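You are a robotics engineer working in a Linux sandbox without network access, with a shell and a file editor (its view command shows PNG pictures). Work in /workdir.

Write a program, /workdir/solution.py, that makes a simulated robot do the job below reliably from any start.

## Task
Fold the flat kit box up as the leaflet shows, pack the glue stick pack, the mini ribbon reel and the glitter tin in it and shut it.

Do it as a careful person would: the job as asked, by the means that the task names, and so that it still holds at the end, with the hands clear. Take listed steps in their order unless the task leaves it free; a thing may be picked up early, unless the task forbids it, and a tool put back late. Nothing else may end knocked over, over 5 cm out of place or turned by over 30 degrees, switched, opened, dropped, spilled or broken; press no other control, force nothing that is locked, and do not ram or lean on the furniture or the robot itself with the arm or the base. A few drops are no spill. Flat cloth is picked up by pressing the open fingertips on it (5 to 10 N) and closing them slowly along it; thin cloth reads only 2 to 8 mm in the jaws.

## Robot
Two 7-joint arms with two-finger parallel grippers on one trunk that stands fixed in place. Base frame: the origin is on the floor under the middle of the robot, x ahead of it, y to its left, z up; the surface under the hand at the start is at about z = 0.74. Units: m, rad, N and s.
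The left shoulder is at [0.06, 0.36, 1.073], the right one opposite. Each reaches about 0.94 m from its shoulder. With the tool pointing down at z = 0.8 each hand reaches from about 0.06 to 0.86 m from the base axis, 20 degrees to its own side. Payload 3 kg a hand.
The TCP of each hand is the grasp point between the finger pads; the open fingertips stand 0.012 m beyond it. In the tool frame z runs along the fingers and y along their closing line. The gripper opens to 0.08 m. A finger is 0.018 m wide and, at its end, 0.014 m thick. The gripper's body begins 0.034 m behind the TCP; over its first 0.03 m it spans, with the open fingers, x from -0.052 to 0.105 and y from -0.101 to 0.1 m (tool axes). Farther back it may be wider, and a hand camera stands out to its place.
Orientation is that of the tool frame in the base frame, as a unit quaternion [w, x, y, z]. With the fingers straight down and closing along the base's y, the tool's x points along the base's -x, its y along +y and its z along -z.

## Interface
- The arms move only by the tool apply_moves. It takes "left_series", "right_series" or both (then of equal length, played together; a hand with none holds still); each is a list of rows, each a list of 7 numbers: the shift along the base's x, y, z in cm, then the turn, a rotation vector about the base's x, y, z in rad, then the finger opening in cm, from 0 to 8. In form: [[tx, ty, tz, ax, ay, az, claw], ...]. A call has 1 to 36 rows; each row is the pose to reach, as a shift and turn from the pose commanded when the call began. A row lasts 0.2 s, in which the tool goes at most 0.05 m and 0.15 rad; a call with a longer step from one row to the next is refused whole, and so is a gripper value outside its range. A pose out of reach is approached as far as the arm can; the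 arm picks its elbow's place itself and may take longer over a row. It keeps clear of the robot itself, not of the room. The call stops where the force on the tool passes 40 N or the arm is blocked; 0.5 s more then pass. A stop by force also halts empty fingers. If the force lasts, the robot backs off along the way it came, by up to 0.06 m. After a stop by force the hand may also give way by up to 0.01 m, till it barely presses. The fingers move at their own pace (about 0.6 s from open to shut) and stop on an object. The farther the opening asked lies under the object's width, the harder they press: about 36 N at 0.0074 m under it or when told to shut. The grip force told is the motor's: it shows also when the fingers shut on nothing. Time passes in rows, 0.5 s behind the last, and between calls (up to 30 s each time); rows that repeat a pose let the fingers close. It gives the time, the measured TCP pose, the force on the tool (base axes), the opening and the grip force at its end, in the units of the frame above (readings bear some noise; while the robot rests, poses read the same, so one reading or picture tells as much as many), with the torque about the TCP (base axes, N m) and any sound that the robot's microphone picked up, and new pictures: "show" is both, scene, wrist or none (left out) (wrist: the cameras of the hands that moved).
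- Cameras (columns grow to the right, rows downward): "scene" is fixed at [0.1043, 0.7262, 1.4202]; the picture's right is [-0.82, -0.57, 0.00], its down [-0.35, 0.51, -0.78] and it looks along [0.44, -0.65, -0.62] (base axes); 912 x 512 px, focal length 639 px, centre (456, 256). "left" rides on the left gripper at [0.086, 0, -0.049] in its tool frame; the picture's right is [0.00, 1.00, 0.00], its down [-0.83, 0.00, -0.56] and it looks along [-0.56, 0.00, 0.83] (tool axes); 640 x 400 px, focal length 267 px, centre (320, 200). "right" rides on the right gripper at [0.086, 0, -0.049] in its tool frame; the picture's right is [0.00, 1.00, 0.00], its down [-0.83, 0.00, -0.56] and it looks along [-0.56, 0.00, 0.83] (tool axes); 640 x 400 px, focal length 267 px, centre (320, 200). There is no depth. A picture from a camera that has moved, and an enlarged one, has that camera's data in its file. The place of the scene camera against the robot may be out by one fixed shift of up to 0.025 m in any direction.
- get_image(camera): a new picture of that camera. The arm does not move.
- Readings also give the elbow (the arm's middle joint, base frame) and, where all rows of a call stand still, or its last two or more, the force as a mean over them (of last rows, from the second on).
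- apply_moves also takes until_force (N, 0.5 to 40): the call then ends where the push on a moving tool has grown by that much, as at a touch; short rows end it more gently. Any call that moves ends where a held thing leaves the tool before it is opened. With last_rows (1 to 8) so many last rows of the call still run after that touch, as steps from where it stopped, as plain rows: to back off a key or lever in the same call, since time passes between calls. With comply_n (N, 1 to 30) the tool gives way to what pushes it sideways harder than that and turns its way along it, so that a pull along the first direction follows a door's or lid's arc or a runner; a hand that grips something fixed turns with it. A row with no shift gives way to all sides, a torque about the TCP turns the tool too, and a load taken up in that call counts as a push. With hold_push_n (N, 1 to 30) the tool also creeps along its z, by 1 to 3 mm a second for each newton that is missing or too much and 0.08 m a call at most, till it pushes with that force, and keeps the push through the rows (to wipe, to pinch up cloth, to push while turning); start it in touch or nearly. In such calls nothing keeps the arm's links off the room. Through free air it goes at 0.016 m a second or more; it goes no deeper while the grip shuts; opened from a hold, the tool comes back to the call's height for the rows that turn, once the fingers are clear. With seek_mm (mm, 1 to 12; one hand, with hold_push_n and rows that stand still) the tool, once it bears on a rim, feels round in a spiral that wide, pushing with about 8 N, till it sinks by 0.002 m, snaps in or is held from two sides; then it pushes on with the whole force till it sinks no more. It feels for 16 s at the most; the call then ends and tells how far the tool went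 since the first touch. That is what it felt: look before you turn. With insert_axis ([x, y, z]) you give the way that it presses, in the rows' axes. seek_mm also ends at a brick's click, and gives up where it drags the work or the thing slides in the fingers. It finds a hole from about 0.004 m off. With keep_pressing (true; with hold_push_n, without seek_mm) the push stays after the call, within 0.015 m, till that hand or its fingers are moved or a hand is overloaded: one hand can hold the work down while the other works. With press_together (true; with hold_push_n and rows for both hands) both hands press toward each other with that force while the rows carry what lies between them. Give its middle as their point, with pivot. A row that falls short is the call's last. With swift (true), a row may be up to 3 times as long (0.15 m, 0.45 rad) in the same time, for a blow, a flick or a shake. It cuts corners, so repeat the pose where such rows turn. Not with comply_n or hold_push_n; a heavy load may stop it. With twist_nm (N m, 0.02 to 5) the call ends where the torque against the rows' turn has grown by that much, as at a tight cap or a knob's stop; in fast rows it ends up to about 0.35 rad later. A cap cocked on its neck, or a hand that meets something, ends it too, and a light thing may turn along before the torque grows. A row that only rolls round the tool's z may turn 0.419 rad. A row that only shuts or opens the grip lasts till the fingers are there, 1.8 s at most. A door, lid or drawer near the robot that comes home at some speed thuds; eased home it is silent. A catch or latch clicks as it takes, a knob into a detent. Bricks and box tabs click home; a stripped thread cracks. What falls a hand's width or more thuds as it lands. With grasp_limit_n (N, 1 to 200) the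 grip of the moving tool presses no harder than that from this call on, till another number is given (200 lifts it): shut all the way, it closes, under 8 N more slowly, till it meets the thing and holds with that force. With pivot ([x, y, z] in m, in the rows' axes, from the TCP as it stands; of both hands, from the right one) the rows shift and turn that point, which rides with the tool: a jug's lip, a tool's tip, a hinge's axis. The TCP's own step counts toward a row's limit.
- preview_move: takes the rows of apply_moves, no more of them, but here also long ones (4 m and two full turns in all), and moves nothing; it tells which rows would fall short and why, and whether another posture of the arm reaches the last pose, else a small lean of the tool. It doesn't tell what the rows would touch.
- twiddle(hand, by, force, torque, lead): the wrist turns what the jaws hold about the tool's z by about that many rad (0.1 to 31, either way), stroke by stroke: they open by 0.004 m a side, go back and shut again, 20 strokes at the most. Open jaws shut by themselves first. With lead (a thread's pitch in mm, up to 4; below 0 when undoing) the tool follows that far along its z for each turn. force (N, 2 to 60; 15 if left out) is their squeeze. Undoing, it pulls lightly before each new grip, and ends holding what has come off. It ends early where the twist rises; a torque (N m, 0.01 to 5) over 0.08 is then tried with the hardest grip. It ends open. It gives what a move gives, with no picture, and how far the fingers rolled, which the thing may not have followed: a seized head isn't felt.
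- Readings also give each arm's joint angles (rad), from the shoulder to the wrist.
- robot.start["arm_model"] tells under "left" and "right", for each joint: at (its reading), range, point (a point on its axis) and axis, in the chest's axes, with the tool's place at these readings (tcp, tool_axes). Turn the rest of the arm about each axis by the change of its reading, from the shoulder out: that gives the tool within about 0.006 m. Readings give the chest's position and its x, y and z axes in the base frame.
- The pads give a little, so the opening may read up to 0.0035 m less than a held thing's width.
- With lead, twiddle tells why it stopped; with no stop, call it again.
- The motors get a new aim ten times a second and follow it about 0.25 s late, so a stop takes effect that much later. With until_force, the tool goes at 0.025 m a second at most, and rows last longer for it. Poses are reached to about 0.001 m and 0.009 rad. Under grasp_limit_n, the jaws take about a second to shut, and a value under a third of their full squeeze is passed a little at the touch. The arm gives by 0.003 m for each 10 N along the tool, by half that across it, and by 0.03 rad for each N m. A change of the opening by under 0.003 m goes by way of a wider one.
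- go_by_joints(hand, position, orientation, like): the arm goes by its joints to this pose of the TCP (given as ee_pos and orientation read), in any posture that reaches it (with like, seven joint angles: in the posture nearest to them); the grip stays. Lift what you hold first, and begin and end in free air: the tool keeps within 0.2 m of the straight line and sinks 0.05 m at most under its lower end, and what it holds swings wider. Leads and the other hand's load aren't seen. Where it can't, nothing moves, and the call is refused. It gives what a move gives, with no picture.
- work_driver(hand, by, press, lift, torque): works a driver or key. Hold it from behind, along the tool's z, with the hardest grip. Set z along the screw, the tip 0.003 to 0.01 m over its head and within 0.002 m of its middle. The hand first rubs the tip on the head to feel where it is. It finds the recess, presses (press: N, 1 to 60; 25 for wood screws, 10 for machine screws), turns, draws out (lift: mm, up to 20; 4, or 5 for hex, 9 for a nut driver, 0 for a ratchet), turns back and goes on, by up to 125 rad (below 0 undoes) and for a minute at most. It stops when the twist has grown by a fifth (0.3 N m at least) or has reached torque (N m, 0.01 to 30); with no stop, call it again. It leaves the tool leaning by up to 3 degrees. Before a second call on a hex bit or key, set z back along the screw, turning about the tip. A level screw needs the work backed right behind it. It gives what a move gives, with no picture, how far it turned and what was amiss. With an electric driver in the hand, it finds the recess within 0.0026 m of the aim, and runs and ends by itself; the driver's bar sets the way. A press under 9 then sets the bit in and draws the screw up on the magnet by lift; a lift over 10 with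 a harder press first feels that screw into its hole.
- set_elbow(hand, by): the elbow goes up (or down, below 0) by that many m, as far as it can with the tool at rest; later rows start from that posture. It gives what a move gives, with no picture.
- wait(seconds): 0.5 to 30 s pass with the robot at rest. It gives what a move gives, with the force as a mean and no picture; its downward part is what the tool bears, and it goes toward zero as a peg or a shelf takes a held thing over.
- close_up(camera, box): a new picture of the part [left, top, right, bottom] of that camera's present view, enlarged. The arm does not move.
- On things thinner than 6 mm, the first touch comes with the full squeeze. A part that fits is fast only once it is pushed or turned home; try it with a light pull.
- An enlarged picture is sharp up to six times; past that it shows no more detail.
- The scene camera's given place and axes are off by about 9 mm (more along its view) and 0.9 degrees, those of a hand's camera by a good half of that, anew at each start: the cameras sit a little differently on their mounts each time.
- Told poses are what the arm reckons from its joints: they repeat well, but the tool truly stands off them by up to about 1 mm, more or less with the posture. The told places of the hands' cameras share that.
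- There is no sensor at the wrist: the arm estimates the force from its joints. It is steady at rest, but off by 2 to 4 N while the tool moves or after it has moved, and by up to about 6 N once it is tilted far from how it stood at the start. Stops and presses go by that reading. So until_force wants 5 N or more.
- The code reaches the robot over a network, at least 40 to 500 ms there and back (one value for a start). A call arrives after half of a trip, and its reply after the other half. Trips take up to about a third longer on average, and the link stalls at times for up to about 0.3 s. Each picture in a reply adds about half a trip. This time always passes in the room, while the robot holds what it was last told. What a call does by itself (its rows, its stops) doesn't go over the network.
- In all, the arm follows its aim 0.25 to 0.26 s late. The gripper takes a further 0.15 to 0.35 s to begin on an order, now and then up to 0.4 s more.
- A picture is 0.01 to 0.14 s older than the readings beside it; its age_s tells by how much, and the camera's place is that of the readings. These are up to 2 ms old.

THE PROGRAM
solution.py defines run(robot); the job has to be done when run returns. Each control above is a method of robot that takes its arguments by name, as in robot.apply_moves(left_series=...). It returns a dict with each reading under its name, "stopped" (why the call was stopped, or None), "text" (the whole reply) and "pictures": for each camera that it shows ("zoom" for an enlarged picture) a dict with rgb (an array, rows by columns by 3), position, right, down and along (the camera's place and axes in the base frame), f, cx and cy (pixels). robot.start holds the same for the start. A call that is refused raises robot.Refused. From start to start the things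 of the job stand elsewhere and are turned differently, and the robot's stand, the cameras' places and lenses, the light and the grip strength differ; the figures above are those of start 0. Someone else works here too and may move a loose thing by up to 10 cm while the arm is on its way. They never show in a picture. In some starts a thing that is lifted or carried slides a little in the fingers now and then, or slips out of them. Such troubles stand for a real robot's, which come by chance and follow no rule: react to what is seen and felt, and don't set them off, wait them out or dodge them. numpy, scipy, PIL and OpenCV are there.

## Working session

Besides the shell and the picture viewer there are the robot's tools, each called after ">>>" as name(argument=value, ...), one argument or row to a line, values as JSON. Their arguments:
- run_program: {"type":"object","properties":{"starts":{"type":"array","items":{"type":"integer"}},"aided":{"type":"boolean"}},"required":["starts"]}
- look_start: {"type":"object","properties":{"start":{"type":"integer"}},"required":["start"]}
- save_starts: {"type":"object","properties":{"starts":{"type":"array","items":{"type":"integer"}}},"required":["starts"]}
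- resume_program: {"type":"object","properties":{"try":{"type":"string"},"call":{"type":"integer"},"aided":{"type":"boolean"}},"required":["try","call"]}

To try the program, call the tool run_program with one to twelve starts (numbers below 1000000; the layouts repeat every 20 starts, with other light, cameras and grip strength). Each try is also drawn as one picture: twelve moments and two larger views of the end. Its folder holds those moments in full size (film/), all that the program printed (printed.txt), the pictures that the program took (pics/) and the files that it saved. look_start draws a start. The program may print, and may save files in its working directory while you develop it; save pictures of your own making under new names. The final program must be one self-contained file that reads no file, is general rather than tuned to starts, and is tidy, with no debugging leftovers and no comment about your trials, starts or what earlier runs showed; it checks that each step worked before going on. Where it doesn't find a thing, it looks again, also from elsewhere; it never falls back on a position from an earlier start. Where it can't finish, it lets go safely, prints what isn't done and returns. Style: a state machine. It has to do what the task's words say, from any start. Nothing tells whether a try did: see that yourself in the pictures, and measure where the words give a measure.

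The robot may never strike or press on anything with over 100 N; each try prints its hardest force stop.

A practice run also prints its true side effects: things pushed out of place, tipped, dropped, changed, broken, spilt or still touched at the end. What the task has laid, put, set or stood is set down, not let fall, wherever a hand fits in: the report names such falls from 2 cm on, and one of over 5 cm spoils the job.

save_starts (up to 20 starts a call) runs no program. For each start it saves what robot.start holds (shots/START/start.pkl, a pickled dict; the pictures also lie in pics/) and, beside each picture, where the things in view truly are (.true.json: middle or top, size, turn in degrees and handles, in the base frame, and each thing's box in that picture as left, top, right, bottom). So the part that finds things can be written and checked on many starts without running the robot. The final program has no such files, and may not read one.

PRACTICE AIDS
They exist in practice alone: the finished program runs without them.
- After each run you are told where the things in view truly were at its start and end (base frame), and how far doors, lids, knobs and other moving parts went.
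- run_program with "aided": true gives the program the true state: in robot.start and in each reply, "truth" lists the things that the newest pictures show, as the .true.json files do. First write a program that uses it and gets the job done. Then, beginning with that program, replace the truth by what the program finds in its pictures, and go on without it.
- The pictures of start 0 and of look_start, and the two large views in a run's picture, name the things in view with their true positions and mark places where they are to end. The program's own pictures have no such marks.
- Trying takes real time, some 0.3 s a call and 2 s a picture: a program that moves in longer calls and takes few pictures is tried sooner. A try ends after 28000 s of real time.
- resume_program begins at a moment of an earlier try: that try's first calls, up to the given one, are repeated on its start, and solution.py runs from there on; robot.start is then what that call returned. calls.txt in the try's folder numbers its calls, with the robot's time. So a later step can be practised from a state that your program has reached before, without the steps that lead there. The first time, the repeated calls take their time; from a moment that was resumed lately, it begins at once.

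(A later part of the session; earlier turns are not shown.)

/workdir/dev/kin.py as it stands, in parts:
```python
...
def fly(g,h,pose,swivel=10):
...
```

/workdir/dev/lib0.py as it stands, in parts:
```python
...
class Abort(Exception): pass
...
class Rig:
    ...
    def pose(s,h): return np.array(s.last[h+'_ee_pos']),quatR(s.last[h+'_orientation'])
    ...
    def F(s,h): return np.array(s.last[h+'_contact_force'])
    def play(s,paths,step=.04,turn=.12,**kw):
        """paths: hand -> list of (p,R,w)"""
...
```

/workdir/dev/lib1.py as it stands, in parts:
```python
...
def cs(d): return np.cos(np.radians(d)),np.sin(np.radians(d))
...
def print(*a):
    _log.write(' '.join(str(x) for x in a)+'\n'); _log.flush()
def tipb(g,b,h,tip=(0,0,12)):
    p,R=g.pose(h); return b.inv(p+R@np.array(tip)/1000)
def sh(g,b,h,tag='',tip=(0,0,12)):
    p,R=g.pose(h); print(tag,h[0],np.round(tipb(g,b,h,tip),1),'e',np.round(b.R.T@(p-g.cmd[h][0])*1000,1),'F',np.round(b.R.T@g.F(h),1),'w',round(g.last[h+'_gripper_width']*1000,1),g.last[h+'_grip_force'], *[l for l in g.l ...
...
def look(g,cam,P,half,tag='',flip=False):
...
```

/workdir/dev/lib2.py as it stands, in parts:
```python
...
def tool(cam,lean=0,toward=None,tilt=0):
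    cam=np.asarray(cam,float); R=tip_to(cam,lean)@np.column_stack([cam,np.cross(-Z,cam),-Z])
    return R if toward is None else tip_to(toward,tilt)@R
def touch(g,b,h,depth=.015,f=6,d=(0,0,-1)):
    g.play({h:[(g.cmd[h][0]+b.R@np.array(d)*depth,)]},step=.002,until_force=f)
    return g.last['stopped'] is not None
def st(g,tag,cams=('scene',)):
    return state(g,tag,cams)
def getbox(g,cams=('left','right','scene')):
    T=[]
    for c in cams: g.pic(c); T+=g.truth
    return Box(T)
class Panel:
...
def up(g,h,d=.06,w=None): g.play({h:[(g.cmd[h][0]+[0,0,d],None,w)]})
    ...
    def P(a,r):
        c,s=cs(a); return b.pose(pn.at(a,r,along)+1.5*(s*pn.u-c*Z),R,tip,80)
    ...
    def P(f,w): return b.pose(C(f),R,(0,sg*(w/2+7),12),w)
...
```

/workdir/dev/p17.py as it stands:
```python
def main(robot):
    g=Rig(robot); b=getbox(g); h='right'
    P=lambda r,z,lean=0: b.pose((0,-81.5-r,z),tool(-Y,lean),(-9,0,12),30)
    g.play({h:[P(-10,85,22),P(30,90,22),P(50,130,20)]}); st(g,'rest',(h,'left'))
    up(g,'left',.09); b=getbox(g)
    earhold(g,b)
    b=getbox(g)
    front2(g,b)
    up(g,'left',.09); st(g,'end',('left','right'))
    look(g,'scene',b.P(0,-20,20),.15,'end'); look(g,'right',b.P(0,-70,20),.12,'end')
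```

>>> resume_program(
  try="039_start1",
  call=181,
  aided=true,
)

```text
start 1: the program ran to its end; ended at 324 s after 52 calls; force stops 0; side effects: kit box front is still touched; kit box inner is still touched; kit box right back ear is still touched; kit box left back ear is still touched; picture: runs/041_start1/film.png
truly, at the start (base frame, m): flat kit box middle [0.463, 0.198, 0.741], turned -1.0 degrees; glue stick pack middle [0.617, -0.156, 0.752], turned 163.0 degrees; flat kit box inside top [0.463, 0.2, 0.743], turned -1.0 degrees; mini ribbon reel middle [0.581, -0.303, 0.753], turned 174.0 degrees; glitter tin middle [0.567, -0.217, 0.753], turned 149.0 degrees; box leaflet middle [0.797, 0.219, 0.873], turned -96.0 degrees; order tray middle [0.59, -0.226, 0.746], turned 159.0 degrees; flat kit box right side middle [0.572, 0.197, 0.741], turned to 0.0 degrees (shut 90.0, open 0.0); flat kit box right back ear middle [0.572, 0.301, 0.741], turned to 0.0 degrees (shut 90.0, open 0.0); flat kit box right front ear middle [0.57, 0.091, 0.741], turned to -0.0 degrees (shut 90.0, open 0.0); flat kit box back wall middle [0.464, 0.303, 0.741], turned to -0.0 degrees (shut 90.0, open 0.0); flat kit box front wall middle [0.461, 0.094, 0.741], turned to -0.0 degrees (shut 90.0, open 0.0); flat kit box right lid wing middle [0.564, 0.404, 0.741], turned to 0.0 degrees (shut 90.0, open 0.0); flat kit box wall top middle [0.461, 0.068, 0.741], turned to -0.0 degrees (shut 90.0, open 0.0); flat kit box inner wall middle [0.461, 0.043, 0.741], turned to -0.0 degrees (shut 90.0, open 0.0); purple t-shirt middle [0.832, -0.255, 0.776], its own corners (two of the hem, then the upper outer ends) [[0.832, -0.175, 0.742], [0.843,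 -0.248, 0.742], [0.74, -0.302, 0.741], [0.915, -0.2, 0.741]], the middle of its top edge [0.819, -0.337, 0.745], 19% lying open
truly, at the end (base frame, m): flat kit box middle [0.428, 0.204, 0.741], turned 1.0 degrees; glue stick pack middle [0.617, -0.156, 0.752], turned 163.0 degrees; flat kit box inside top [0.428, 0.205, 0.743], turned 1.0 degrees; flat kit box wall top middle [0.429, 0.125, 0.786], turned to 95.7 degrees (shut 90.0, open 0.0); flat kit box inner wall middle [0.428, 0.136, 0.765], turned to 63.1 degrees (shut 90.0, open 0.0); flat kit box front wall middle [0.429, 0.121, 0.764], turned to 88.6 degrees (shut 90.0, open 0.0); flat kit box back wall middle [0.426, 0.308, 0.742], turned to 0.2 degrees (shut 90.0, open 0.0); flat kit box left front ear middle [0.371, 0.125, 0.763], turned to 89.6 degrees (shut 90.0, open 0.0); flat kit box right front ear middle [0.486, 0.126, 0.763], turned to 89.6 degrees (shut 90.0, open 0.0); flat kit box right back ear middle [0.487, 0.282, 0.763], turned to 91.7 degrees (shut 90.0, open 0.0); flat kit box left back ear middle [0.366, 0.281, 0.763], turned to 89.8 degrees (shut 90.0, open 0.0); flat kit box left side middle [0.342, 0.203, 0.764], turned to 91.7 degrees (shut 90.0, open 0.0); flat kit box right side middle [0.513, 0.205, 0.764], turned to 91.7 degrees (shut 90.0, open 0.0); flat kit box lid middle [0.425, 0.407, 0.742], turned to -0.2 degrees (shut 90.0, open 0.0); flat kit box right lid wing middle [0.525, 0.411, 0.742], turned to 0.1 degrees (shut 90.0, open 0.0); flat kit box left lid wing middle [0.326, 0.409, 0.742], turned to 0.8 degrees (shut 90.0, open 0.0)
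truly, parts that move: flat kit box right side turns from 90 (shut) to 0 (open) degrees: 0 at the start, 0 to 92 on the way, 91.7 at the end; flat kit box right back ear turns from 90 (shut) to 0 (open) degrees: 0 at the start, 0 to 91.7 on the way, 91.7 at the end; flat kit box right front ear turns from 90 (shut) to 0 (open) degrees: -0 at the start, -0 to 90.6 on the way, 89.6 at the end; flat kit box back wall turns from 90 (shut) to 0 (open) degrees: -0 at the start, -0 to 0.9 on the way, 0.2 at the end; flat kit box front wall turns from 90 (shut) to 0 (open) degrees: -0 at the start, -0 to 90.7 on the way, 88.6 at the end; flat kit box right lid wing turns from 90 (shut) to 0 (open) degrees: 0 at the start, 0 to 0.1 on the way, 0.1 at the end; flat kit box wall top turns from 90 (shut) to 0 (open) degrees: -0 at the start, -0 to 97.3 on the way, 95.7 at the end; flat kit box inner wall turns from 90 (shut) to 0 (open) degrees: -0 at the start, -0 to 63.1 on the way, 63.1 at the end
```

```bash
cd /workdir; dev/lg
```

```text
 ## 6 rest t0 L=75 R=78 lb=88 F=45 T=5 I=22
eartouch l [0.7 77.8 48.9] F [1.3 -0.6 3.2] w 80.0 0.0 ## 15 t0 L=76 R=78 F=44 T=5 I=22
ear l [-0.2 79.3 48.2] e [-0.2 0.7 1.3] F [2.7 -1. 5.8] w 79.6 0.0 ## 17 t0 L=76 R=78 lb=88 F=44 T=5 I=22
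ear l [-0.1 79.9 45.7] e [-0.1 1.4 1.4] F [2.6 0.1 7.8] w 73.7 0.1 ## 19 t0 L=80 R=81 lb=87 rb=88 F=44 T=5 I=22
ear l [-0.4 79.5 43.5] e [-0.4 1. 1.8] F [2.2 -0.3 7.3] w 68.6 0.2 ## 21 t0 L=83 R=84 lb=87 F=44 T=5 I=22
ear l [-0.3 78.9 41.2] e [-0.3 0.4 2.1] F [2. -1.4 7.1] w 62.5 0.1 ## 23 t0 L=86 R=87 lb=88 F=44 T=5 I=22
ear l [-0.5 79.1 38.2] e [-0.5 0.6 1.7] F [3.5 -0.6 6.7] w 57.1 0.2 ## 25 t0 L=90 R=91 lb=88 F=44 T=5 I=22
hold l [-0.3 79.1 36.4] F [1.4 -0.5 12.8] w 56.3 0.2 ## 27 t0 L=91 R=92 lb=88 F=44 T=5 I=22
p r [0.7 -100.8 56.8] e [0.6 -1. 0.8] F [-0.6 -5. 2.4] w 35.7 0.0 ## 35 t1 L=92 R=92 lb=88 F=91 T=11 I=29
p r [1.3 -87.7 53.6] e [1.3 -1.2 0.6] F [1.2 -5. 2.7] w 35.7 0.2 ## 37 t0 L=92 R=92 lb=88 F=91 T=22 I=42
p r [1.7 -76.2 50.8] e [1.7 -0.7 1.8] F [-0. -4.9 6.3] w 35.9 0.0 ## 39 t0 L=92 R=92 F=91 T=37 I=42
p r [1.6 -68.2 48.7] e [1.5 0.6 2.9] F [0.5 -2.5 5.4] w 36.0 0.0 ## 41 t0 L=92 R=92 F=91 T=44 I=43
p r [1.2 -65.8 41.4] e [1.1 0.8 2.4] F [1.3 -1. 6.3] w 36.1 0.3 ## 43 t0 L=92 R=92 F=91 T=57 I=43
p r [1.1 -66.9 32.8] e [1. 0.8 2.9] F [-1.4 -2.2 8. ] w 31.9 3.0 ## 45 t0 L=92 R=92 F=89 T=74 I=44
p r [0.9 -67.7 27.8] e [0.8 1.9 2.2] F [0.1 2.6 4.5] w 28.6 1.0 ## 47 t0 L=92 R=92 F=89 T=84 I=51
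p r [0.7 -70. 25.3] e [0.6 2.1 2. ] F [0.1 2.1 4.3] w 23.4 3.9 ## 49 t0 L=92 R=92 F=88 T=92 I=55
p r [0.8 -72.2 24.3] e [0.7 2.9 2.9] F [-0.1 4.8 5.5] w 17.5 16.4 ## 51 t0 L=92 R=92 F=89 T=97 I=61
NOTE ['right hand out of reach, approached as far as the arm can: row 1 (row 1: the arm would meet the other arm; short by 0.002 m and 0.07 rad)']
ABORT
233 323.9 s apply_moves
```

```bash
cd /workdir; cat > dev/p18.py <<'EOF'
def main(robot):
    g=Rig(robot); b=getbox(g); h='right'; g.cmd[h][2]=.0145; g.cmd['left'][2]=.057
    g.play({'left':[(g.cmd['left'][0]+[0,0.02,.06],),b.pose((0,200,150),tool(Y,20))]}); st(g,'',(h,))
    def B(y,z,t,w): return b.pose((0,y,z),tool(-X,0,-Y,t),(0,-w/2,12),w)
    for w in (13,10,7,4):
        g.play({h:[B(-83.5,21,0,w),(None,),(None,)]},step=.004); sh(g,b,h,'p'); st(g,'',(h,)); print([n for n in g.last['text'].split('\n') if 'lick' in n])
    g.play({h:[(None,None,.03),(None,)]}); st(g,'open',(h,)); up(g,h,.08); st(g,'up',(h,))
    look(g,'scene',b.P(0,-20,20),.15,'end'); look(g,'right',b.P(0,-70,20),.12,'end'); look(g,'left',b.P(0,-70,20),.12,'end')
EOF
dev/mk dev/p18.py
```

```text
(no output)
```

>>> resume_program(
  try="041_start1",
  call=232,
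  aided=true,
)

```text
start 1: the program ran to its end; ended at 339 s after 21 calls; force stops 0; side effects: kit box front is still touched; kit box inner is still touched; picture: runs/042_start1/film.png
truly, at the start (base frame, m): flat kit box middle [0.463, 0.198, 0.741], turned -1.0 degrees; glue stick pack middle [0.617, -0.156, 0.752], turned 163.0 degrees; flat kit box inside top [0.463, 0.2, 0.743], turned -1.0 degrees; mini ribbon reel middle [0.581, -0.303, 0.753], turned 174.0 degrees; glitter tin middle [0.567, -0.217, 0.753], turned 149.0 degrees; box leaflet middle [0.797, 0.219, 0.873], turned -96.0 degrees; order tray middle [0.59, -0.226, 0.746], turned 159.0 degrees; flat kit box right side middle [0.572, 0.197, 0.741], turned to 0.0 degrees (shut 90.0, open 0.0); flat kit box right back ear middle [0.572, 0.301, 0.741], turned to 0.0 degrees (shut 90.0, open 0.0); flat kit box right front ear middle [0.57, 0.091, 0.741], turned to -0.0 degrees (shut 90.0, open 0.0); flat kit box back wall middle [0.464, 0.303, 0.741], turned to -0.0 degrees (shut 90.0, open 0.0); flat kit box front wall middle [0.461, 0.094, 0.741], turned to -0.0 degrees (shut 90.0, open 0.0); flat kit box right lid wing middle [0.564, 0.404, 0.741], turned to 0.0 degrees (shut 90.0, open 0.0); flat kit box wall top middle [0.461, 0.068, 0.741], turned to -0.0 degrees (shut 90.0, open 0.0); flat kit box inner wall middle [0.461, 0.043, 0.741], turned to -0.0 degrees (shut 90.0, open 0.0); purple t-shirt middle [0.832, -0.255, 0.776], its own corners (two of the hem, then the upper outer ends) [[0.832, -0.175, 0.742], [0.843, -0.248, 0.742], [0.74, -0.302, 0.741], [0.915, -0.2, 0.741]], the middle of its top edge [0.819, -0.337, 0.745], 19% lying open
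truly, at the end (base frame, m): flat kit box middle [0.428, 0.182, 0.79], turned 0.0 degrees; glue stick pack middle [0.617, -0.156, 0.752], turned 163.0 degrees; flat kit box inside top [0.428, 0.184, 0.791], turned 0.0 degrees; glitter tin middle [0.567, -0.217, 0.753], turned 149.0 degrees; flat kit box wall top middle [0.428, 0.112, 0.852], turned to 73.9 degrees (shut 90.0, open 0.0); flat kit box inner wall middle [0.428, 0.131, 0.838], turned to 50.8 degrees (shut 90.0, open 0.0); flat kit box front wall middle [0.428, 0.105, 0.829], turned to 85.3 degrees (shut 90.0, open 0.0); flat kit box left front ear middle [0.369, 0.11, 0.829], turned to 89.1 degrees (shut 90.0, open 0.0); flat kit box right front ear middle [0.487, 0.111, 0.829], turned to 89.1 degrees (shut 90.0, open 0.0); flat kit box left side middle [0.34, 0.186, 0.812], turned to 87.5 degrees (shut 90.0, open 0.0); flat kit box right side middle [0.515, 0.188, 0.812], turned to 87.5 degrees (shut 90.0, open 0.0); flat kit box lid middle [0.426, 0.383, 0.756], turned to 2.4 degrees (shut 90.0, open 0.0); flat kit box right back ear middle [0.489, 0.264, 0.797], turned to 90.3 degrees (shut 90.0, open 0.0); flat kit box left back ear middle [0.365, 0.264, 0.797], turned to 87.3 degrees (shut 90.0, open 0.0); flat kit box lid flap middle [0.425, 0.476, 0.744], turned to 0.1 degrees (shut 90.0, open 0.0); flat kit box left lid wing middle [0.327, 0.385, 0.756], turned to 0.8 degrees (shut 90.0, open 0.0)
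truly, parts that move: flat kit box right side turns from 90 (shut) to 0 (open) degrees: 0 at the start, 0 to 92 on the way, 87.5 at the end; flat kit box right back ear turns from 90 (shut) to 0 (open) degrees: 0 at the start, 0 to 91.7 on the way, 90.3 at the end; flat kit box right front ear turns from 90 (shut) to 0 (open) degrees: -0 at the start, -0 to 90.6 on the way, 89.1 at the end; flat kit box back wall turns from 90 (shut) to 0 (open) degrees: -0 at the start, -0 to 0.9 on the way, 0 at the end; flat kit box front wall turns from 90 (shut) to 0 (open) degrees: -0 at the start, -0 to 90.7 on the way, 85.3 at the end; flat kit box right lid wing turns from 90 (shut) to 0 (open) degrees: 0 at the start, 0 to 0.1 on the way, 0.1 at the end; flat kit box wall top turns from 90 (shut) to 0 (open) degrees: -0 at the start, -0 to 97.3 on the way, 73.9 at the end; flat kit box inner wall turns from 90 (shut) to 0 (open) degrees: -0 at the start, -0 to 64.1 on the way, 50.8 at the end
```

```bash
cd /workdir; dev/lg
```

```text
 ## 5 t0 L=91 R=92 lb=87 F=89 T=97 I=61
p r [0.5 -75.4 24.6] e [0.5 1.3 3.6] F [-1.4 2.1 11.4] w 17.8 31.3 ## 7 t0 L=91 R=91 lb=87 F=89 T=97 I=61
[]
p r [0.6 -75.7 24.7] e [0.6 2.5 3.7] F [-0.8 4.4 12.9] w 17.7 30.9 ## 9 t0 L=91 R=91 lb=87 F=89 T=96 I=62
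[]
p r [0.8 -77.9 24.5] e [0.7 1.8 3.5] F [0.1 3.5 11.9] w 17.5 30.0 ## 11 t0 L=90 R=90 lb=87 F=89 T=96 I=63
[]
p r [0.9 -80.1 24.6] e [0.9 1.1 3.6] F [-0.8 4.1 10.8] w 17.5 29.6 ## 13 t0 L=90 R=90 lb=87 F=89 T=95 I=64
[] ## 15 open t0 L=88 R=88 lb=87 F=87 T=82 I=57 ## 17 up t12 L=88 R=88 lb=87 F=85 T=74 I=51 Lid=2 ## 19 end t12 L=88 R=88 lb=87 F=85 T=74 I=51 Lid=2 ## 20 end t12 L=88 R=88 lb=87 F=85 T=74 I=51 Lid=2 ## 21 end t12 L=88 R=88 lb=87 F=85 T=74 I=51 Lid=2
253 338.6 s close_up
```

```bash
cd /workdir; cat >> dev/lib2.py <<'EOF'
def front2(g,b,h='right'):
    def A(r,z,t,w): return b.pose((0,-81.5-r,z),tool(-X,0,-Y,t),(0,w/2+12,12),w)
    def B(th,d,t,w=None):
        c,s=cs(th-180); y=-75.5+d*c+1.5*s; z=50-d*s+1.5*c
        w=(y+83.3)/cs(t)[0] if w is None else w
        return b.pose((0,y,z),tool(-X,0,-Y,t),(0,w/2,12),w)
    fly(g,h,A(70,130,20,50))
    g.play({h:[A(72,56,20,50)]})
    def go(*grp):
        g.play({h:list(grp)},step=.004); sh(g,b,h,'p'); st(g,'',(h,))
        if g.last['stopped']: raise Abort()
        print(*[n for n in g.last['text'].split('\n') if 'lick' in n])
    go(*[A(78*cs(a)[0],78*cs(a)[1],20,50) for a in (50,60,70,80,90,100,110)])
    go(A(-44,66,20,50)); go(B(175,39,20)); go(B(200,37,20)); go(B(220,35,15))
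    g.play({'left':[(g.cmd['left'][0]+[0,0.02,.06],),b.pose((0,200,150),tool(Y,20))]})
    go(B(235,33.5,10)); go(B(248,32.5,5)); go(B(259,31.5,2)); go(B(270,31,0),(None,)); go(B(270,31,0,6.5),(None,),(None,))
    p=g.cmd[h][0]; go((p-[0,0,.005],),(None,))
    g.play({h:[(None,None,.06),(None,)]}); st(g,'open',(h,)); up(g,h,.08); st(g,'up',(h,))
EOF
cat > dev/p19.py <<'EOF'
def main(robot):
    g=Rig(robot); b=getbox(g); g.cmd['left'][2]=.058
    front2(g,b)
    look(g,'scene',b.P(0,-20,20),.15,'end'); look(g,'right',b.P(0,-70,20),.12,'end'); look(g,'left',b.P(0,-70,20),.12,'end')
EOF
dev/mk dev/p19.py; sed -i 's/| awk/| grep -v "^ *$" | awk/' dev/lg
```

```text
(no output)
```

>>> resume_program(
  try="041_start1",
  call=208,
  aided=true,
)

```text
start 1: the program ran to its end; ended at 326 s after 23 calls; force stops 0; side effects: kit box front is still touched; kit box inner is still touched; picture: runs/043_start1/film.png
truly, at the start (base frame, m): flat kit box middle [0.463, 0.198, 0.741], turned -1.0 degrees; glue stick pack middle [0.617, -0.156, 0.752], turned 163.0 degrees; flat kit box inside top [0.463, 0.2, 0.743], turned -1.0 degrees; mini ribbon reel middle [0.581, -0.303, 0.753], turned 174.0 degrees; glitter tin middle [0.567, -0.217, 0.753], turned 149.0 degrees; box leaflet middle [0.797, 0.219, 0.873], turned -96.0 degrees; order tray middle [0.59, -0.226, 0.746], turned 159.0 degrees; flat kit box right side middle [0.572, 0.197, 0.741], turned to 0.0 degrees (shut 90.0, open 0.0); flat kit box right back ear middle [0.572, 0.301, 0.741], turned to 0.0 degrees (shut 90.0, open 0.0); flat kit box right front ear middle [0.57, 0.091, 0.741], turned to -0.0 degrees (shut 90.0, open 0.0); flat kit box back wall middle [0.464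, 0.303, 0.741], turned to -0.0 degrees (shut 90.0, open 0.0); flat kit box front wall middle [0.461, 0.094, 0.741], turned to -0.0 degrees (shut 90.0, open 0.0); flat kit box right lid wing middle [0.564, 0.404, 0.741], turned to 0.0 degrees (shut 90.0, open 0.0); flat kit box wall top middle [0.461, 0.068, 0.741], turned to -0.0 degrees (shut 90.0, open 0.0); flat kit box inner wall middle [0.461, 0.043, 0.741], turned to -0.0 degrees (shut 90.0, open 0.0); purple t-shirt middle [0.832, -0.255, 0.776], its own corners (two of the hem, then the upper outer ends) [[0.832, -0.175, 0.742], [0.843, -0.248, 0.742], [0.74, -0.302, 0.741], [0.915, -0.2, 0.741]], the middle of its top edge [0.819, -0.337, 0.745], 19% lying open
truly, at the end (base frame, m): flat kit box middle [0.426, 0.201, 0.741], turned 1.0 degrees; glue stick pack middle [0.617, -0.156, 0.752], turned 163.0 degrees; flat kit box inside top [0.426, 0.202, 0.743], turned 1.0 degrees; mini ribbon reel middle [0.581, -0.303, 0.753], turned 174.0 degrees; flat kit box inner wall middle [0.427, 0.131, 0.771], turned to 117.7 degrees (shut 90.0, open 0.0); flat kit box front wall middle [0.427, 0.119, 0.764], turned to 89.7 degrees (shut 90.0, open 0.0); flat kit box wall top middle [0.427, 0.121, 0.789], turned to 43.1 degrees (shut 90.0, open 0.0); flat kit box right front ear middle [0.486, 0.123, 0.765], turned to 89.6 degrees (shut 90.0, open 0.0); flat kit box left front ear middle [0.367, 0.122, 0.765], turned to 89.6 degrees (shut 90.0, open 0.0); flat kit box right side middle [0.514, 0.201, 0.764], turned to 87.0 degrees (shut 90.0, open 0.0); flat kit box left side middle [0.338, 0.2, 0.764], turned to 87.1 degrees (shut 90.0, open 0.0); flat kit box lid middle [0.424, 0.404, 0.741], turned to -0.0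 degrees (shut 90.0, open 0.0); flat kit box right back ear middle [0.487, 0.28, 0.765], turned to 88.5 degrees (shut 90.0, open 0.0); flat kit box left back ear middle [0.363, 0.28, 0.765], turned to 86.0 degrees (shut 90.0, open 0.0); flat kit box back wall middle [0.425, 0.305, 0.741], turned to 0.0 degrees (shut 90.0, open 0.0); flat kit box lid flap middle [0.423, 0.498, 0.742], turned to 0.1 degrees (shut 90.0, open 0.0)
truly, parts that move: flat kit box right side turns from 90 (shut) to 0 (open) degrees: 0 at the start, 0 to 92 on the way, 87 at the end; flat kit box right back ear turns from 90 (shut) to 0 (open) degrees: 0 at the start, 0 to 90.6 on the way, 88.5 at the end; flat kit box right front ear turns from 90 (shut) to 0 (open) degrees: -0 at the start, -0 to 91.9 on the way, 89.6 at the end; flat kit box back wall turns from 90 (shut) to 0 (open) degrees: -0 at the start, -0.6 to 2.1 on the way, 0 at the end; flat kit box front wall turns from 90 (shut) to 0 (open) degrees: -0 at the start, -0 to 90.6 on the way, 89.7 at the end; flat kit box right lid wing turns from 90 (shut) to 0 (open) degrees: 0 at the start, 0 to 0.1 on the way, 0.1 at the end; flat kit box wall top turns from 90 (shut) to 0 (open) degrees: -0 at the start, -0 to 48.4 on the way, 43.1 at the end; flat kit box inner wall turns from 90 (shut) to 0 (open) degrees: -0 at the start, -0 to 121.9 on the way, 117.7 at the end
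```

```bash
cd /workdir; dev/lg
```

```text
p r [1. -90.6 61.3] e [1. -1. 0.7] F [0.6 -4. 1.7] w 49.8 0.1 ## 8 t2 L=92 R=92 lb=88 F=91 T=16 I=41 B=2
p r [1.2 -72.9 54.4] e [1.2 -0.6 1.1] F [0.2 -4.8 5.5] w 49.9 0.0 ## 10 t0 L=92 R=92 lb=88 F=91 T=26 I=47
p r [0.8 -60. 47.7] e [0.8 0.1 1.3] F [0.9 -1.1 4.7] w 50.1 0.1 ## 12 t0 L=92 R=92 lb=88 F=91 T=37 I=50
p r [1.1 -61.1 32.6] e [1. 0.7 1.7] F [0. 0. 5.4] w 45.6 0.7 ## 14 t0 L=92 R=92 lb=88 F=91 T=43 I=66
p r [0.8 -64.4 26.4] e [0.8 1.1 2.5] F [0.3 0.4 6.2] w 36.9 1.7 ## 16 t0 L=92 R=92 lb=88 F=90 T=48 I=79
p r [0.3 -68.3 22.1] e [0.3 0.9 1.2] F [0. 3.2 3.9] w 31.9 0.7 ## 19 t0 L=85 R=85 lb=86 rb=88 F=88 T=45 I=98
p r [0.7 -72.4 20.8] e [0.7 0.3 1.4] F [1.2 0.7 5.2] w 18.9 27.0 ## 21 t0 L=86 R=86 lb=86 rb=88 F=89 T=48 I=112
NOTE ['stopped in row 1 (right hand): the held thing left the tool; the commanded pose is now the measured one']
p r [-0. -74.9 18.5] F [-0.1 1.1 1.1] w 14.3 6.9 ## 23 t0 L=87 R=87 lb=86 rb=88 F=90 T=43 I=118
ABORT
231 325.3 s get_image
```

```bash
cd /workdir; cat > dev/p18.py <<'EOF'
def main(robot):
    g=Rig(robot); b=getbox(g); h='right'; g.cmd[h][2]=.0135
    def B(y,z,t,w): return b.pose((0,y,z),tool(-X,0,-Y,t),(0,-w/2,12),w)
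    def go(*grp):
        g.play({h:list(grp)},step=.004); sh(g,b,h,'p'); st(g,'',(h,)); print(*[n for n in g.last['text'].split('\n') if 'lick' in n])
    for z,w in ((18,10),(17,6.5),(15,6.5),(13,6.5),(11,6.5)):
        go(B(-83.3,z,0,w),(None,),(None,))
    g.play({h:[(None,None,.06),(None,)]}); st(g,'open',(h,)); up(g,h,.08); st(g,'up',(h,))
    look(g,'scene',b.P(0,-20,20),.15,'end'); look(g,'right',b.P(0,-70,20),.12,'end'); look(g,'left',b.P(0,-70,20),.12,'end')
EOF
dev/mk dev/p18.py
```

```text
(no output)
```

>>> resume_program(
  try="043_start1",
  call=231,
  aided=true,
)

```text
start 1: the program ran to its end; ended at 342 s after 21 calls; force stops 0; side effects: none; picture: runs/044_start1/film.png
truly, at the start (base frame, m): flat kit box middle [0.463, 0.198, 0.741], turned -1.0 degrees; glue stick pack middle [0.617, -0.156, 0.752], turned 163.0 degrees; flat kit box inside top [0.463, 0.2, 0.743], turned -1.0 degrees; mini ribbon reel middle [0.581, -0.303, 0.753], turned 174.0 degrees; glitter tin middle [0.567, -0.217, 0.753], turned 149.0 degrees; box leaflet middle [0.797, 0.219, 0.873], turned -96.0 degrees; order tray middle [0.59, -0.226, 0.746], turned 159.0 degrees; flat kit box right side middle [0.572, 0.197, 0.741], turned to 0.0 degrees (shut 90.0, open 0.0); flat kit box right back ear middle [0.572, 0.301, 0.741], turned to 0.0 degrees (shut 90.0, open 0.0); flat kit box right front ear middle [0.57, 0.091, 0.741], turned to -0.0 degrees (shut 90.0, open 0.0); flat kit box back wall middle [0.464, 0.303, 0.741], turned to -0.0 degrees (shut 90.0, open 0.0); flat kit box front wall middle [0.461, 0.094, 0.741], turned to -0.0 degrees (shut 90.0, open 0.0); flat kit box right lid wing middle [0.564, 0.404, 0.741], turned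 to 0.0 degrees (shut 90.0, open 0.0); flat kit box wall top middle [0.461, 0.068, 0.741], turned to -0.0 degrees (shut 90.0, open 0.0); flat kit box inner wall middle [0.461, 0.043, 0.741], turned to -0.0 degrees (shut 90.0, open 0.0); purple t-shirt middle [0.832, -0.255, 0.776], its own corners (two of the hem, then the upper outer ends) [[0.832, -0.175, 0.742], [0.843, -0.248, 0.742], [0.74, -0.302, 0.741], [0.915, -0.2, 0.741]], the middle of its top edge [0.819, -0.337, 0.745], 19% lying open
truly, at the end (base frame, m): flat kit box middle [0.425, 0.199, 0.742], turned 1.0 degrees; glue stick pack middle [0.617, -0.156, 0.752], turned 163.0 degrees; flat kit box inside top [0.425, 0.201, 0.743], turned 1.0 degrees; mini ribbon reel middle [0.581, -0.303, 0.753], turned 174.0 degrees; glitter tin middle [0.567, -0.217, 0.753], turned 149.0 degrees; flat kit box inner wall middle [0.426, 0.109, 0.793], turned to 70.0 degrees (shut 90.0, open 0.0); flat kit box wall top middle [0.426, 0.09, 0.781], turned to 32.6 degrees (shut 90.0, open 0.0); flat kit box front wall middle [0.426, 0.104, 0.759], turned to 52.3 degrees (shut 90.0, open 0.0); flat kit box left front ear middle [0.361, 0.119, 0.771], turned to 87.7 degrees (shut 90.0, open 0.0); flat kit box right front ear middle [0.489, 0.12, 0.77], turned to 87.9 degrees (shut 90.0, open 0.0); flat kit box right side middle [0.516, 0.2, 0.764], turned to 77.8 degrees (shut 90.0, open 0.0); flat kit box left side middle [0.332, 0.198, 0.763], turned to 74.9 degrees (shut 90.0, open 0.0); flat kit box lid middle [0.423, 0.402, 0.741], turned to 0.0 degrees (shut 90.0, open 0.0); flat kit box lid flap middle [0.422, 0.497, 0.742], turned to 0.1 degrees (shut 90.0, open 0.0); flat kit box right lid wing middle [0.522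, 0.406, 0.742], turned to 0.1 degrees (shut 90.0, open 0.0); flat kit box back wall middle [0.424, 0.303, 0.742], turned to -0.0 degrees (shut 90.0, open 0.0)
truly, parts that move: flat kit box right side turns from 90 (shut) to 0 (open) degrees: 0 at the start, 0 to 92 on the way, 77.8 at the end; flat kit box right back ear turns from 90 (shut) to 0 (open) degrees: 0 at the start, 0 to 89.6 on the way, 88.5 at the end; flat kit box right front ear turns from 90 (shut) to 0 (open) degrees: -0 at the start, -0 to 91.9 on the way, 87.9 at the end; flat kit box back wall turns from 90 (shut) to 0 (open) degrees: -0 at the start, -0.6 to 2.1 on the way, -0 at the end; flat kit box front wall turns from 90 (shut) to 0 (open) degrees: -0 at the start, -0 to 90.6 on the way, 52.3 at the end; flat kit box right lid wing turns from 90 (shut) to 0 (open) degrees: 0 at the start, 0 to 0.1 on the way, 0.1 at the end; flat kit box wall top turns from 90 (shut) to 0 (open) degrees: -0 at the start, -0 to 59.7 on the way, 32.6 at the end; flat kit box inner wall turns from 90 (shut) to 0 (open) degrees: -0 at the start, -0 to 122.5 on the way, 70 at the end
```

```bash
cd /workdir; dev/lg
```

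```text
NOTE ['stopped in row 3 (right hand): the held thing left the tool; the commanded pose is now the measured one']
p r [0.6 -78.7 18.5] F [0.7 1. 0.5] w 11.1 4.8 ## 5 t0 L=88 R=88 lb=86 rb=88 F=90 T=54 I=121
p r [0.3 -80.3 18.6] e [0.3 -0.2 1.6] F [-0.1 0.2 3.5] w 8.8 19.1 ## 7 t0 L=88 R=88 lb=86 rb=88 F=91 T=58 I=121
p r [0.4 -80.4 18.4] e [0.4 -0.3 3.4] F [-0.8 -0.9 6.7] w 8.8 18.7 ## 9 t0 L=88 R=88 lb=86 rb=88 F=91 T=59 I=120
p r [0.4 -80.3 18.4] e [0.4 -0.2 5.4] F [-1.7 -2.4 11.3] w 8.8 18.8 ## 11 t0 L=88 R=88 lb=86 rb=88 F=91 T=59 I=120
p r [0.4 -80.2 18.3] e [0.4 -0.1 7.3] F [-2.7 -4.8 16.3] w 8.8 18.8 ## 13 t0 L=88 R=88 lb=86 rb=88 F=91 T=60 I=120 ## 15 open t1 L=75 R=78 lf=88 rf=88 lb=86 rb=88 F=57 T=33 I=72 ## 17 up t0 L=75 R=78 lf=88 rf=88 F=52 T=33 I=70 ## 19 end t0 L=75 R=78 lf=88 rf=88 F=52 T=33 I=70 ## 20 end t0 L=75 R=78 lf=88 rf=88 F=52 T=33 I=70 ## 21 end t0 L=75 R=78 lf=88 rf=88 F=52 T=33 I=70
252 341.5 s close_up
```

```bash
cd /workdir; cat > dev/p18.py <<'EOF'
def main(robot):
    g=Rig(robot); b=getbox(g); h='right'; g.cmd[h][2]=.0065
    def B(z,l,w): return b.pose((0,-78.8,z),tool(-X,-l),(0,0,12),w)
    def go(*grp,**k):
        g.play({h:list(grp)},step=.002,**k); sh(g,b,h,'p'); st(g,'',(h,)); print(*[n for n in g.last['text'].split('\n') if 'lick' in n or 'sound' in n])
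    go(B(19,0,10),(None,),(None,)); go(B(19,18,10),(None,))
    for z in (17,15,13,11,9,7):
        go(B(z,18,10),(None,))
        if g.F(h)[2]>27: break
    g.play({h:[B(16,18,10),(None,None,.06),(None,)]}); st(g,'open',(h,)); up(g,h,.08); st(g,'up',(h,))
    look(g,'scene',b.P(0,-20,20),.15,'end'); look(g,'right',b.P(0,-70,20),.12,'end'); look(g,'left',b.P(0,-70,20),.12,'end')
EOF
dev/mk dev/p18.py
```

```text
(no output)
```

>>> resume_program(
  try="044_start1",
  call=238,
  aided=true,
)

```text
start 1: the program ran to its end; ended at 350 s after 27 calls; force stops 0; side effects: none; picture: runs/045_start1/film.png
truly, at the start (base frame, m): flat kit box middle [0.463, 0.198, 0.741], turned -1.0 degrees; glue stick pack middle [0.617, -0.156, 0.752], turned 163.0 degrees; flat kit box inside top [0.463, 0.2, 0.743], turned -1.0 degrees; mini ribbon reel middle [0.581, -0.303, 0.753], turned 174.0 degrees; glitter tin middle [0.567, -0.217, 0.753], turned 149.0 degrees; box leaflet middle [0.797, 0.219, 0.873], turned -96.0 degrees; order tray middle [0.59, -0.226, 0.746], turned 159.0 degrees; flat kit box right side middle [0.572, 0.197, 0.741], turned to 0.0 degrees (shut 90.0, open 0.0); flat kit box right back ear middle [0.572, 0.301, 0.741], turned to 0.0 degrees (shut 90.0, open 0.0); flat kit box right front ear middle [0.57, 0.091, 0.741], turned to -0.0 degrees (shut 90.0, open 0.0); flat kit box back wall middle [0.464, 0.303, 0.741], turned to -0.0 degrees (shut 90.0, open 0.0); flat kit box front wall middle [0.461, 0.094, 0.741], turned to -0.0 degrees (shut 90.0, open 0.0); flat kit box right lid wing middle [0.564, 0.404, 0.741], turned to 0.0 degrees (shut 90.0, open 0.0); flat kit box wall top middle [0.461, 0.068, 0.741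], turned to -0.0 degrees (shut 90.0, open 0.0); flat kit box inner wall middle [0.461, 0.043, 0.741], turned to -0.0 degrees (shut 90.0, open 0.0); purple t-shirt middle [0.832, -0.255, 0.776], its own corners (two of the hem, then the upper outer ends) [[0.832, -0.175, 0.742], [0.843, -0.248, 0.742], [0.74, -0.302, 0.741], [0.915, -0.2, 0.741]], the middle of its top edge [0.819, -0.337, 0.745], 19% lying open
truly, at the end (base frame, m): flat kit box middle [0.421, 0.198, 0.741], turned 1.0 degrees; glue stick pack middle [0.617, -0.156, 0.752], turned 163.0 degrees; flat kit box inside top [0.421, 0.2, 0.743], turned 1.0 degrees; mini ribbon reel middle [0.581, -0.303, 0.753], turned 174.0 degrees; glitter tin middle [0.567, -0.217, 0.753], turned 149.0 degrees; flat kit box inner wall middle [0.423, 0.109, 0.793], turned to 70.3 degrees (shut 90.0, open 0.0); flat kit box wall top middle [0.424, 0.089, 0.781], turned to 33.9 degrees (shut 90.0, open 0.0); flat kit box front wall middle [0.423, 0.103, 0.759], turned to 52.3 degrees (shut 90.0, open 0.0); flat kit box right front ear middle [0.486, 0.12, 0.769], turned to 87.4 degrees (shut 90.0, open 0.0); flat kit box left front ear middle [0.358, 0.116, 0.771], turned to 85.4 degrees (shut 90.0, open 0.0); flat kit box right side middle [0.513, 0.2, 0.764], turned to 77.9 degrees (shut 90.0, open 0.0); flat kit box left side middle [0.329, 0.196, 0.763], turned to 75.0 degrees (shut 90.0, open 0.0); flat kit box lid middle [0.417, 0.401, 0.742], turned to -0.0 degrees (shut 90.0, open 0.0); flat kit box right lid wing middle [0.516, 0.406, 0.742], turned to 0.1 degrees (shut 90.0, open 0.0); flat kit box lid flap middle [0.415, 0.496, 0.742], turned to 0.1 degrees (shut 90.0, open 0.0); flat kit box right back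 ear middle [0.486, 0.278, 0.769], turned to 88.5 degrees (shut 90.0, open 0.0)
truly, parts that move: flat kit box right side turns from 90 (shut) to 0 (open) degrees: 0 at the start, 0 to 87.9 on the way, 77.9 at the end; flat kit box right back ear turns from 90 (shut) to 0 (open) degrees: 0 at the start, 0 to 88.5 on the way, 88.5 at the end; flat kit box right front ear turns from 90 (shut) to 0 (open) degrees: -0 at the start, -0 to 90 on the way, 87.4 at the end; flat kit box back wall turns from 90 (shut) to 0 (open) degrees: -0 at the start, -0 to -0 on the way, -0 at the end; flat kit box front wall turns from 90 (shut) to 0 (open) degrees: -0 at the start, -0 to 90.6 on the way, 52.3 at the end; flat kit box right lid wing turns from 90 (shut) to 0 (open) degrees: 0 at the start, 0 to 0.1 on the way, 0.1 at the end; flat kit box wall top turns from 90 (shut) to 0 (open) degrees: -0 at the start, -0 to 60.6 on the way, 33.9 at the end; flat kit box inner wall turns from 90 (shut) to 0 (open) degrees: -0 at the start, -0 to 122.5 on the way, 70.3 at the end
```

```bash
cd /workdir; dev/lg
```

```text
p r [0.2 -78.9 17.9] e [0.3 -0.1 -1.1] F [0.4 0.8 0.7] w 10.1 6.6 ## 5 t0 L=88 R=88 lb=86 rb=88 F=91 T=56 I=121
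p r [-0.9 -78.9 18.1] e [-0.9 -0.2 -0.9] F [0.4 0.5 3.6] w 9.7 5.1 ## 7 t0 L=88 R=88 lb=86 rb=88 F=90 T=58 I=120
p r [-0.8 -78.9 17.7] e [-0.8 -0.2 0.7] F [-1.7 -2.4 8.6] w 9.7 5.7 ## 9 t0 L=88 R=88 lb=86 rb=88 F=90 T=58 I=120
p r [-0.5 -79. 16. ] e [-0.5 -0.3 1. ] F [-2.5 -0.2 8.4] w 9.6 5.1 ## 11 t0 L=88 R=88 lb=86 rb=88 F=90 T=59 I=120
p r [-0.8 -79.1 13.5] e [-0.8 -0.4 0.5] F [-4. -0.3 9.2] w 9.5 5.0 ## 13 t0 L=88 R=88 lb=86 rb=88 F=90 T=59 I=120
p r [-0.6 -78.9 12.4] e [-0.6 -0.2 1.4] F [-1.7 0.2 9.7] w 9.4 4.3 ## 15 t0 L=88 R=88 lb=86 rb=88 F=90 T=60 I=119
p r [-0.2 -78.8 11.8] e [-0.3 -0.1 2.8] F [-2.4 -0.6 12.6] w 9.4 3.9 ## 17 t0 L=88 R=88 lb=86 rb=88 F=90 T=60 I=119
p r [0. -78.7 11.5] e [-0.1 0. 4.6] F [-4.4 -2.9 16.6] w 9.4 4.0 ## 19 t0 L=88 R=88 lb=86 rb=88 F=90 T=61 I=118 ## 21 open t0 L=83 R=83 lb=86 rb=88 F=86 T=40 I=73 ## 23 up t0 L=75 R=78 lf=85 rf=87 rb=88 F=52 T=34 I=70 ## 25 end t0 L=75 R=78 lf=85 rf=87 rb=88 F=52 T=34 I=70 ## 26 end t0 L=75 R=78 lf=85 rf=87 rb=88 F=52 T=34 I=70 ## 27 end t0 L=75 R=78 lf=85 rf=87 rb=88 F=52 T=34 I=70
265 349.9 s close_up
```

```bash
cd /workdir; cat >> dev/lib2.py <<'EOF'
def earhold(g,b,h='left',lean=22):
    R=tool(Y,lean); P=lambda z,w: b.pose((0,78.5,z),R,(2,0,12),w)
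    fly(g,h,P(130,80)); g.play({h:[P(56,80)]})
    touch(g,b,h,.014); sh(g,b,h,'eartouch',(2,0,12)); z=tipb(g,b,h,(2,0,12))[2]
    g.play({h:[q for k in range(5) for q in (P(z-2+(38.5-z)*k/4,80-5.5*k),(None,))]}); sh(g,b,h,'ear',(2,0,12)); st(g,'',(h,))
    g.play({h:[(None,)]*5},hold_push_n=14,keep_pressing=True,insert_axis=[0,0,-1]); sh(g,b,h,'hold',(2,0,12)); st(g,'',(h,))
def front2(g,b,h='right',ln=-18,zh=49):
    def A(r,z,t,w): return b.pose((0,-81.5-r,z),tool(-X,0,-Y,t),(0,w/2+12,12),w)
    def B(th,d,t,w=None,l=0):
        c,s=cs(th-180); y=-75+d*c+1.5*s; z=zh-d*s+1.5*c
        w=(y+83.3)/cs(t)[0] if w is None else w
        return b.pose((0,-83.3+w*cs(t)[0],z),tool(-X,l,-Y,t),(0,w/2,12),w)
    fly(g,h,A(70,130,20,50))
    g.play({h:[A(72,56,20,50)]})
    def go(*grp,step=.004):
        for k in range(3):
            g.play({h:list(grp)},step=step)
            if 'left the tool' not in str(g.last['stopped']): break
        sh(g,b,h,'p'); st(g,'',(h,))
        if g.last['stopped']: raise Abort()
        print(*[n for n in g.last['text'].split('\n') if 'lick' in n or 'sound' in n])
    go(*[A(78*cs(a)[0],78*cs(a)[1],20,50) for a in (50,60,70,80,90,100,110)],A(-44,66,20,50),B(175,39,20),B(200,37,20))
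    go(B(220,35,15)); go(B(235,33.5,10)); go(B(248,32.5,5)); go(B(259,31.5,2)); go(B(270,31,0,7),(None,),(None,))
    go(B(270,31,0,10),(None,),B(270,31,0,10,ln))
    for d in (36,38,40,42,44):
        go(B(270,d,0,10,ln),(None,),step=.002)
        if g.F(h)[2]>26: break
    g.play({h:[B(270,31,0,10,ln),(None,None,.06),(None,)]}); st(g,'open',(h,)); up(g,h,.08); st(g,'up',(h,))
EOF
dev/mk dev/p17.py
```

```text
(no output)
```

>>> resume_program(
  try="039_start1",
  call=181,
  aided=true,
)

```text
start 1: the program ran to its end; ended at 335 s after 61 calls; force stops 0; side effects: none; picture: runs/046_start1/film.png
truly, at the start (base frame, m): flat kit box middle [0.463, 0.198, 0.741], turned -1.0 degrees; glue stick pack middle [0.617, -0.156, 0.752], turned 163.0 degrees; flat kit box inside top [0.463, 0.2, 0.743], turned -1.0 degrees; mini ribbon reel middle [0.581, -0.303, 0.753], turned 174.0 degrees; glitter tin middle [0.567, -0.217, 0.753], turned 149.0 degrees; box leaflet middle [0.797, 0.219, 0.873], turned -96.0 degrees; order tray middle [0.59, -0.226, 0.746], turned 159.0 degrees; flat kit box right side middle [0.572, 0.197, 0.741], turned to 0.0 degrees (shut 90.0, open 0.0); flat kit box right back ear middle [0.572, 0.301, 0.741], turned to 0.0 degrees (shut 90.0, open 0.0); flat kit box right front ear middle [0.57, 0.091, 0.741], turned to -0.0 degrees (shut 90.0, open 0.0); flat kit box back wall middle [0.464, 0.303, 0.741], turned to -0.0 degrees (shut 90.0, open 0.0); flat kit box front wall middle [0.461, 0.094, 0.741], turned to -0.0 degrees (shut 90.0, open 0.0); flat kit box right lid wing middle [0.564, 0.404, 0.741], turned to 0.0 degrees (shut 90.0, open 0.0); flat kit box wall top middle [0.461, 0.068, 0.741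], turned to -0.0 degrees (shut 90.0, open 0.0); flat kit box inner wall middle [0.461, 0.043, 0.741], turned to -0.0 degrees (shut 90.0, open 0.0); purple t-shirt middle [0.832, -0.255, 0.776], its own corners (two of the hem, then the upper outer ends) [[0.832, -0.175, 0.742], [0.843, -0.248, 0.742], [0.74, -0.302, 0.741], [0.915, -0.2, 0.741]], the middle of its top edge [0.819, -0.337, 0.745], 19% lying open
truly, at the end (base frame, m): flat kit box middle [0.427, 0.2, 0.741], turned 0.0 degrees; glue stick pack middle [0.617, -0.156, 0.752], turned 163.0 degrees; flat kit box inside top [0.427, 0.202, 0.743], turned 0.0 degrees; mini ribbon reel middle [0.581, -0.303, 0.753], turned 174.0 degrees; glitter tin middle [0.567, -0.217, 0.753], turned 149.0 degrees; flat kit box wall top middle [0.427, 0.121, 0.788], turned to 73.4 degrees (shut 90.0, open 0.0); flat kit box inner wall middle [0.427, 0.125, 0.766], turned to 105.3 degrees (shut 90.0, open 0.0); flat kit box front wall middle [0.427, 0.118, 0.764], turned to 89.6 degrees (shut 90.0, open 0.0); flat kit box right front ear middle [0.485, 0.122, 0.764], turned to 89.6 degrees (shut 90.0, open 0.0); flat kit box left front ear middle [0.368, 0.121, 0.765], turned to 89.6 degrees (shut 90.0, open 0.0); flat kit box right back ear middle [0.487, 0.278, 0.764], turned to 90.6 degrees (shut 90.0, open 0.0); flat kit box left back ear middle [0.364, 0.279, 0.765], turned to 87.3 degrees (shut 90.0, open 0.0); flat kit box back wall middle [0.426, 0.304, 0.742], turned to 0.1 degrees (shut 90.0, open 0.0); flat kit box right side middle [0.513, 0.2, 0.764], turned to 90.0 degrees (shut 90.0, open 0.0); flat kit box left side middle [0.339, 0.199, 0.764], turned to 88.4 degrees (shut 90.0, open 0.0); flat kit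 box lid middle [0.425, 0.403, 0.742], turned to -0.1 degrees (shut 90.0, open 0.0)
truly, parts that move: flat kit box right side turns from 90 (shut) to 0 (open) degrees: 0 at the start, 0 to 91 on the way, 90 at the end; flat kit box right back ear turns from 90 (shut) to 0 (open) degrees: 0 at the start, 0 to 95.1 on the way, 90.6 at the end; flat kit box right front ear turns from 90 (shut) to 0 (open) degrees: -0 at the start, -0 to 95.3 on the way, 89.6 at the end; flat kit box back wall turns from 90 (shut) to 0 (open) degrees: -0 at the start, -0 to 0.4 on the way, 0.1 at the end; flat kit box front wall turns from 90 (shut) to 0 (open) degrees: -0 at the start, -0 to 90.8 on the way, 89.6 at the end; flat kit box right lid wing turns from 90 (shut) to 0 (open) degrees: 0 at the start, 0 to 0.1 on the way, 0.1 at the end; flat kit box wall top turns from 90 (shut) to 0 (open) degrees: -0 at the start, -0 to 76.2 on the way, 73.4 at the end; flat kit box inner wall turns from 90 (shut) to 0 (open) degrees: -0 at the start, -0 to 111.4 on the way, 105.3 at the end
```

```bash
cd /workdir; dev/lg
```

```text
 ## 6 rest t0 L=75 R=78 lb=88 F=45 T=5 I=22
eartouch l [0.7 78.7 48.8] F [2. 0.3 2.6] w 80.0 0.1
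ear l [-0.2 78.4 39. ] e [-0.3 -0.1 2.5] F [-1.1 0.9 10.4] w 56.9 0.1 ## 16 t0 L=88 R=87 F=44 T=5 I=22
hold l [-0.1 78.3 38. ] F [0.2 1.1 12.5] w 56.6 0.1 ## 18 t0 L=89 R=88 F=44 T=5 I=22
p r [0.9 -60.5 31.7] e [0.8 1. 1.9] F [1. -0.1 5.7] w 47.1 0.6 ## 27 t0 L=90 R=89 F=91 T=53 I=55
p r [0.7 -63.6 24.7] e [0.7 1.6 1.9] F [0. 1.5 5.2] w 37.4 1.0 ## 29 t0 L=90 R=89 F=90 T=67 I=62
NOTE ['stopped in row 1 (right hand): the held thing left the tool; the commanded pose is now the measured one']
p r [0.1 -68.4 20.8] e [0.2 0.6 0.9] F [-0.3 1.8 4.7] w 35.1 5.5 ## 32 t0 L=90 R=89 F=85 T=73 I=64
NOTE ['stopped in row 1 (right hand): the held thing left the tool; the commanded pose is now the measured one']
p r [0. -71.3 19. ] e [-0. 1.1 0.6] F [-0.5 4.6 1.1] w 22.6 1.8 ## 35 t0 L=91 R=90 rb=95 F=88 T=73 I=86
p r [0.3 -74.2 18.1] e [0.2 1.2 0. ] F [-0.3 4.9 -0.3] w 16.1 1.9 ## 37 t0 L=91 R=90 rb=94 F=89 T=73 I=95
p r [0.3 -79.8 18. ] e [0.3 -0. 0. ] F [-1.3 4.6 -0.1] w 9.0 25.7 ## 39 t0 L=91 R=90 lb=88 F=90 T=69 I=111
p r [0.3 -79.3 18.3] e [0.2 -1. 0.3] F [-2.5 -2.2 2.7] w 10.1 3.7 ## 41 t0 L=91 R=90 lb=88 F=90 T=69 I=110
p r [0.5 -79.6 14.1] e [0.4 -1.3 1.1] F [-1. -0.7 5.4] w 9.9 2.9 ## 43 t0 L=91 R=90 lb=87 F=90 T=70 I=108
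p r [0.3 -79.6 12.4] e [0.2 -1.3 1.4] F [-0.9 -1.5 5.8] w 9.9 3.1 ## 45 t0 L=91 R=90 lb=87 F=90 T=70 I=109
p r [0.5 -79.3 11.8] e [0.4 -1. 2.8] F [-1.1 -2. 9.9] w 10.0 3.6 ## 47 t0 L=92 R=91 lb=87 F=90 T=71 I=108
p r [0.9 -79.2 10.6] e [0.7 -0.9 3.7] F [-2.8 -4.6 12.1] w 10.1 3.7 ## 49 t0 L=92 R=91 lb=87 F=90 T=71 I=108
p r [1. -79.1 10.1] e [0.8 -0.8 5.2] F [-4.1 -6.9 16.4] w 10.3 4.5 ## 51 t0 L=92 R=91 lb=87 F=90 T=74 I=105 ## 53 open t0 L=92 R=91 lb=88 F=90 T=74 I=105 ## 55 up t0 L=92 R=91 lb=88 F=90 T=74 I=105 ## 58 end t0 L=88 R=90 lb=87 F=90 T=73 I=105 ## 60 end t0 L=88 R=90 lb=87 F=90 T=73 I=105 ## 61 end t0 L=88 R=90 lb=87 F=90 T=73 I=105
242 334.7 s close_up
```

```bash
cd /workdir; cat > dev/p18.py <<'EOF'
def main(robot):
    g=Rig(robot); b=getbox(g); h='right'; g.cmd['left'][2]=.058
    P=lambda z: b.pose((0,-76,z),tool(-X,0),(0,0,12),0)
    g.play({h:[P(90),(None,),(None,),P(57)]}); touch(g,b,h); sh(g,b,h,'touch')
    for n in (12,18,24,30):
        g.play({h:[(None,)]*5},hold_push_n=n,insert_axis=[0,0,-1],keep_pressing=True); sh(g,b,h,'p'); st(g,'',(h,)); print([l for l in g.last['text'].split('\n') if not l.startswith(('time','left','right','chest'))])
    up(g,h,.08); st(g,'up',(h,)); up(g,'left',.09); st(g,'up',('left','right'))
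    look(g,'scene',b.P(0,-20,20),.15,'end'); look(g,'right',b.P(0,-70,20),.12,'end'); look(g,'left',b.P(0,-70,20),.12,'end')
EOF
dev/mk dev/p18.py
```

```text
(no output)
```

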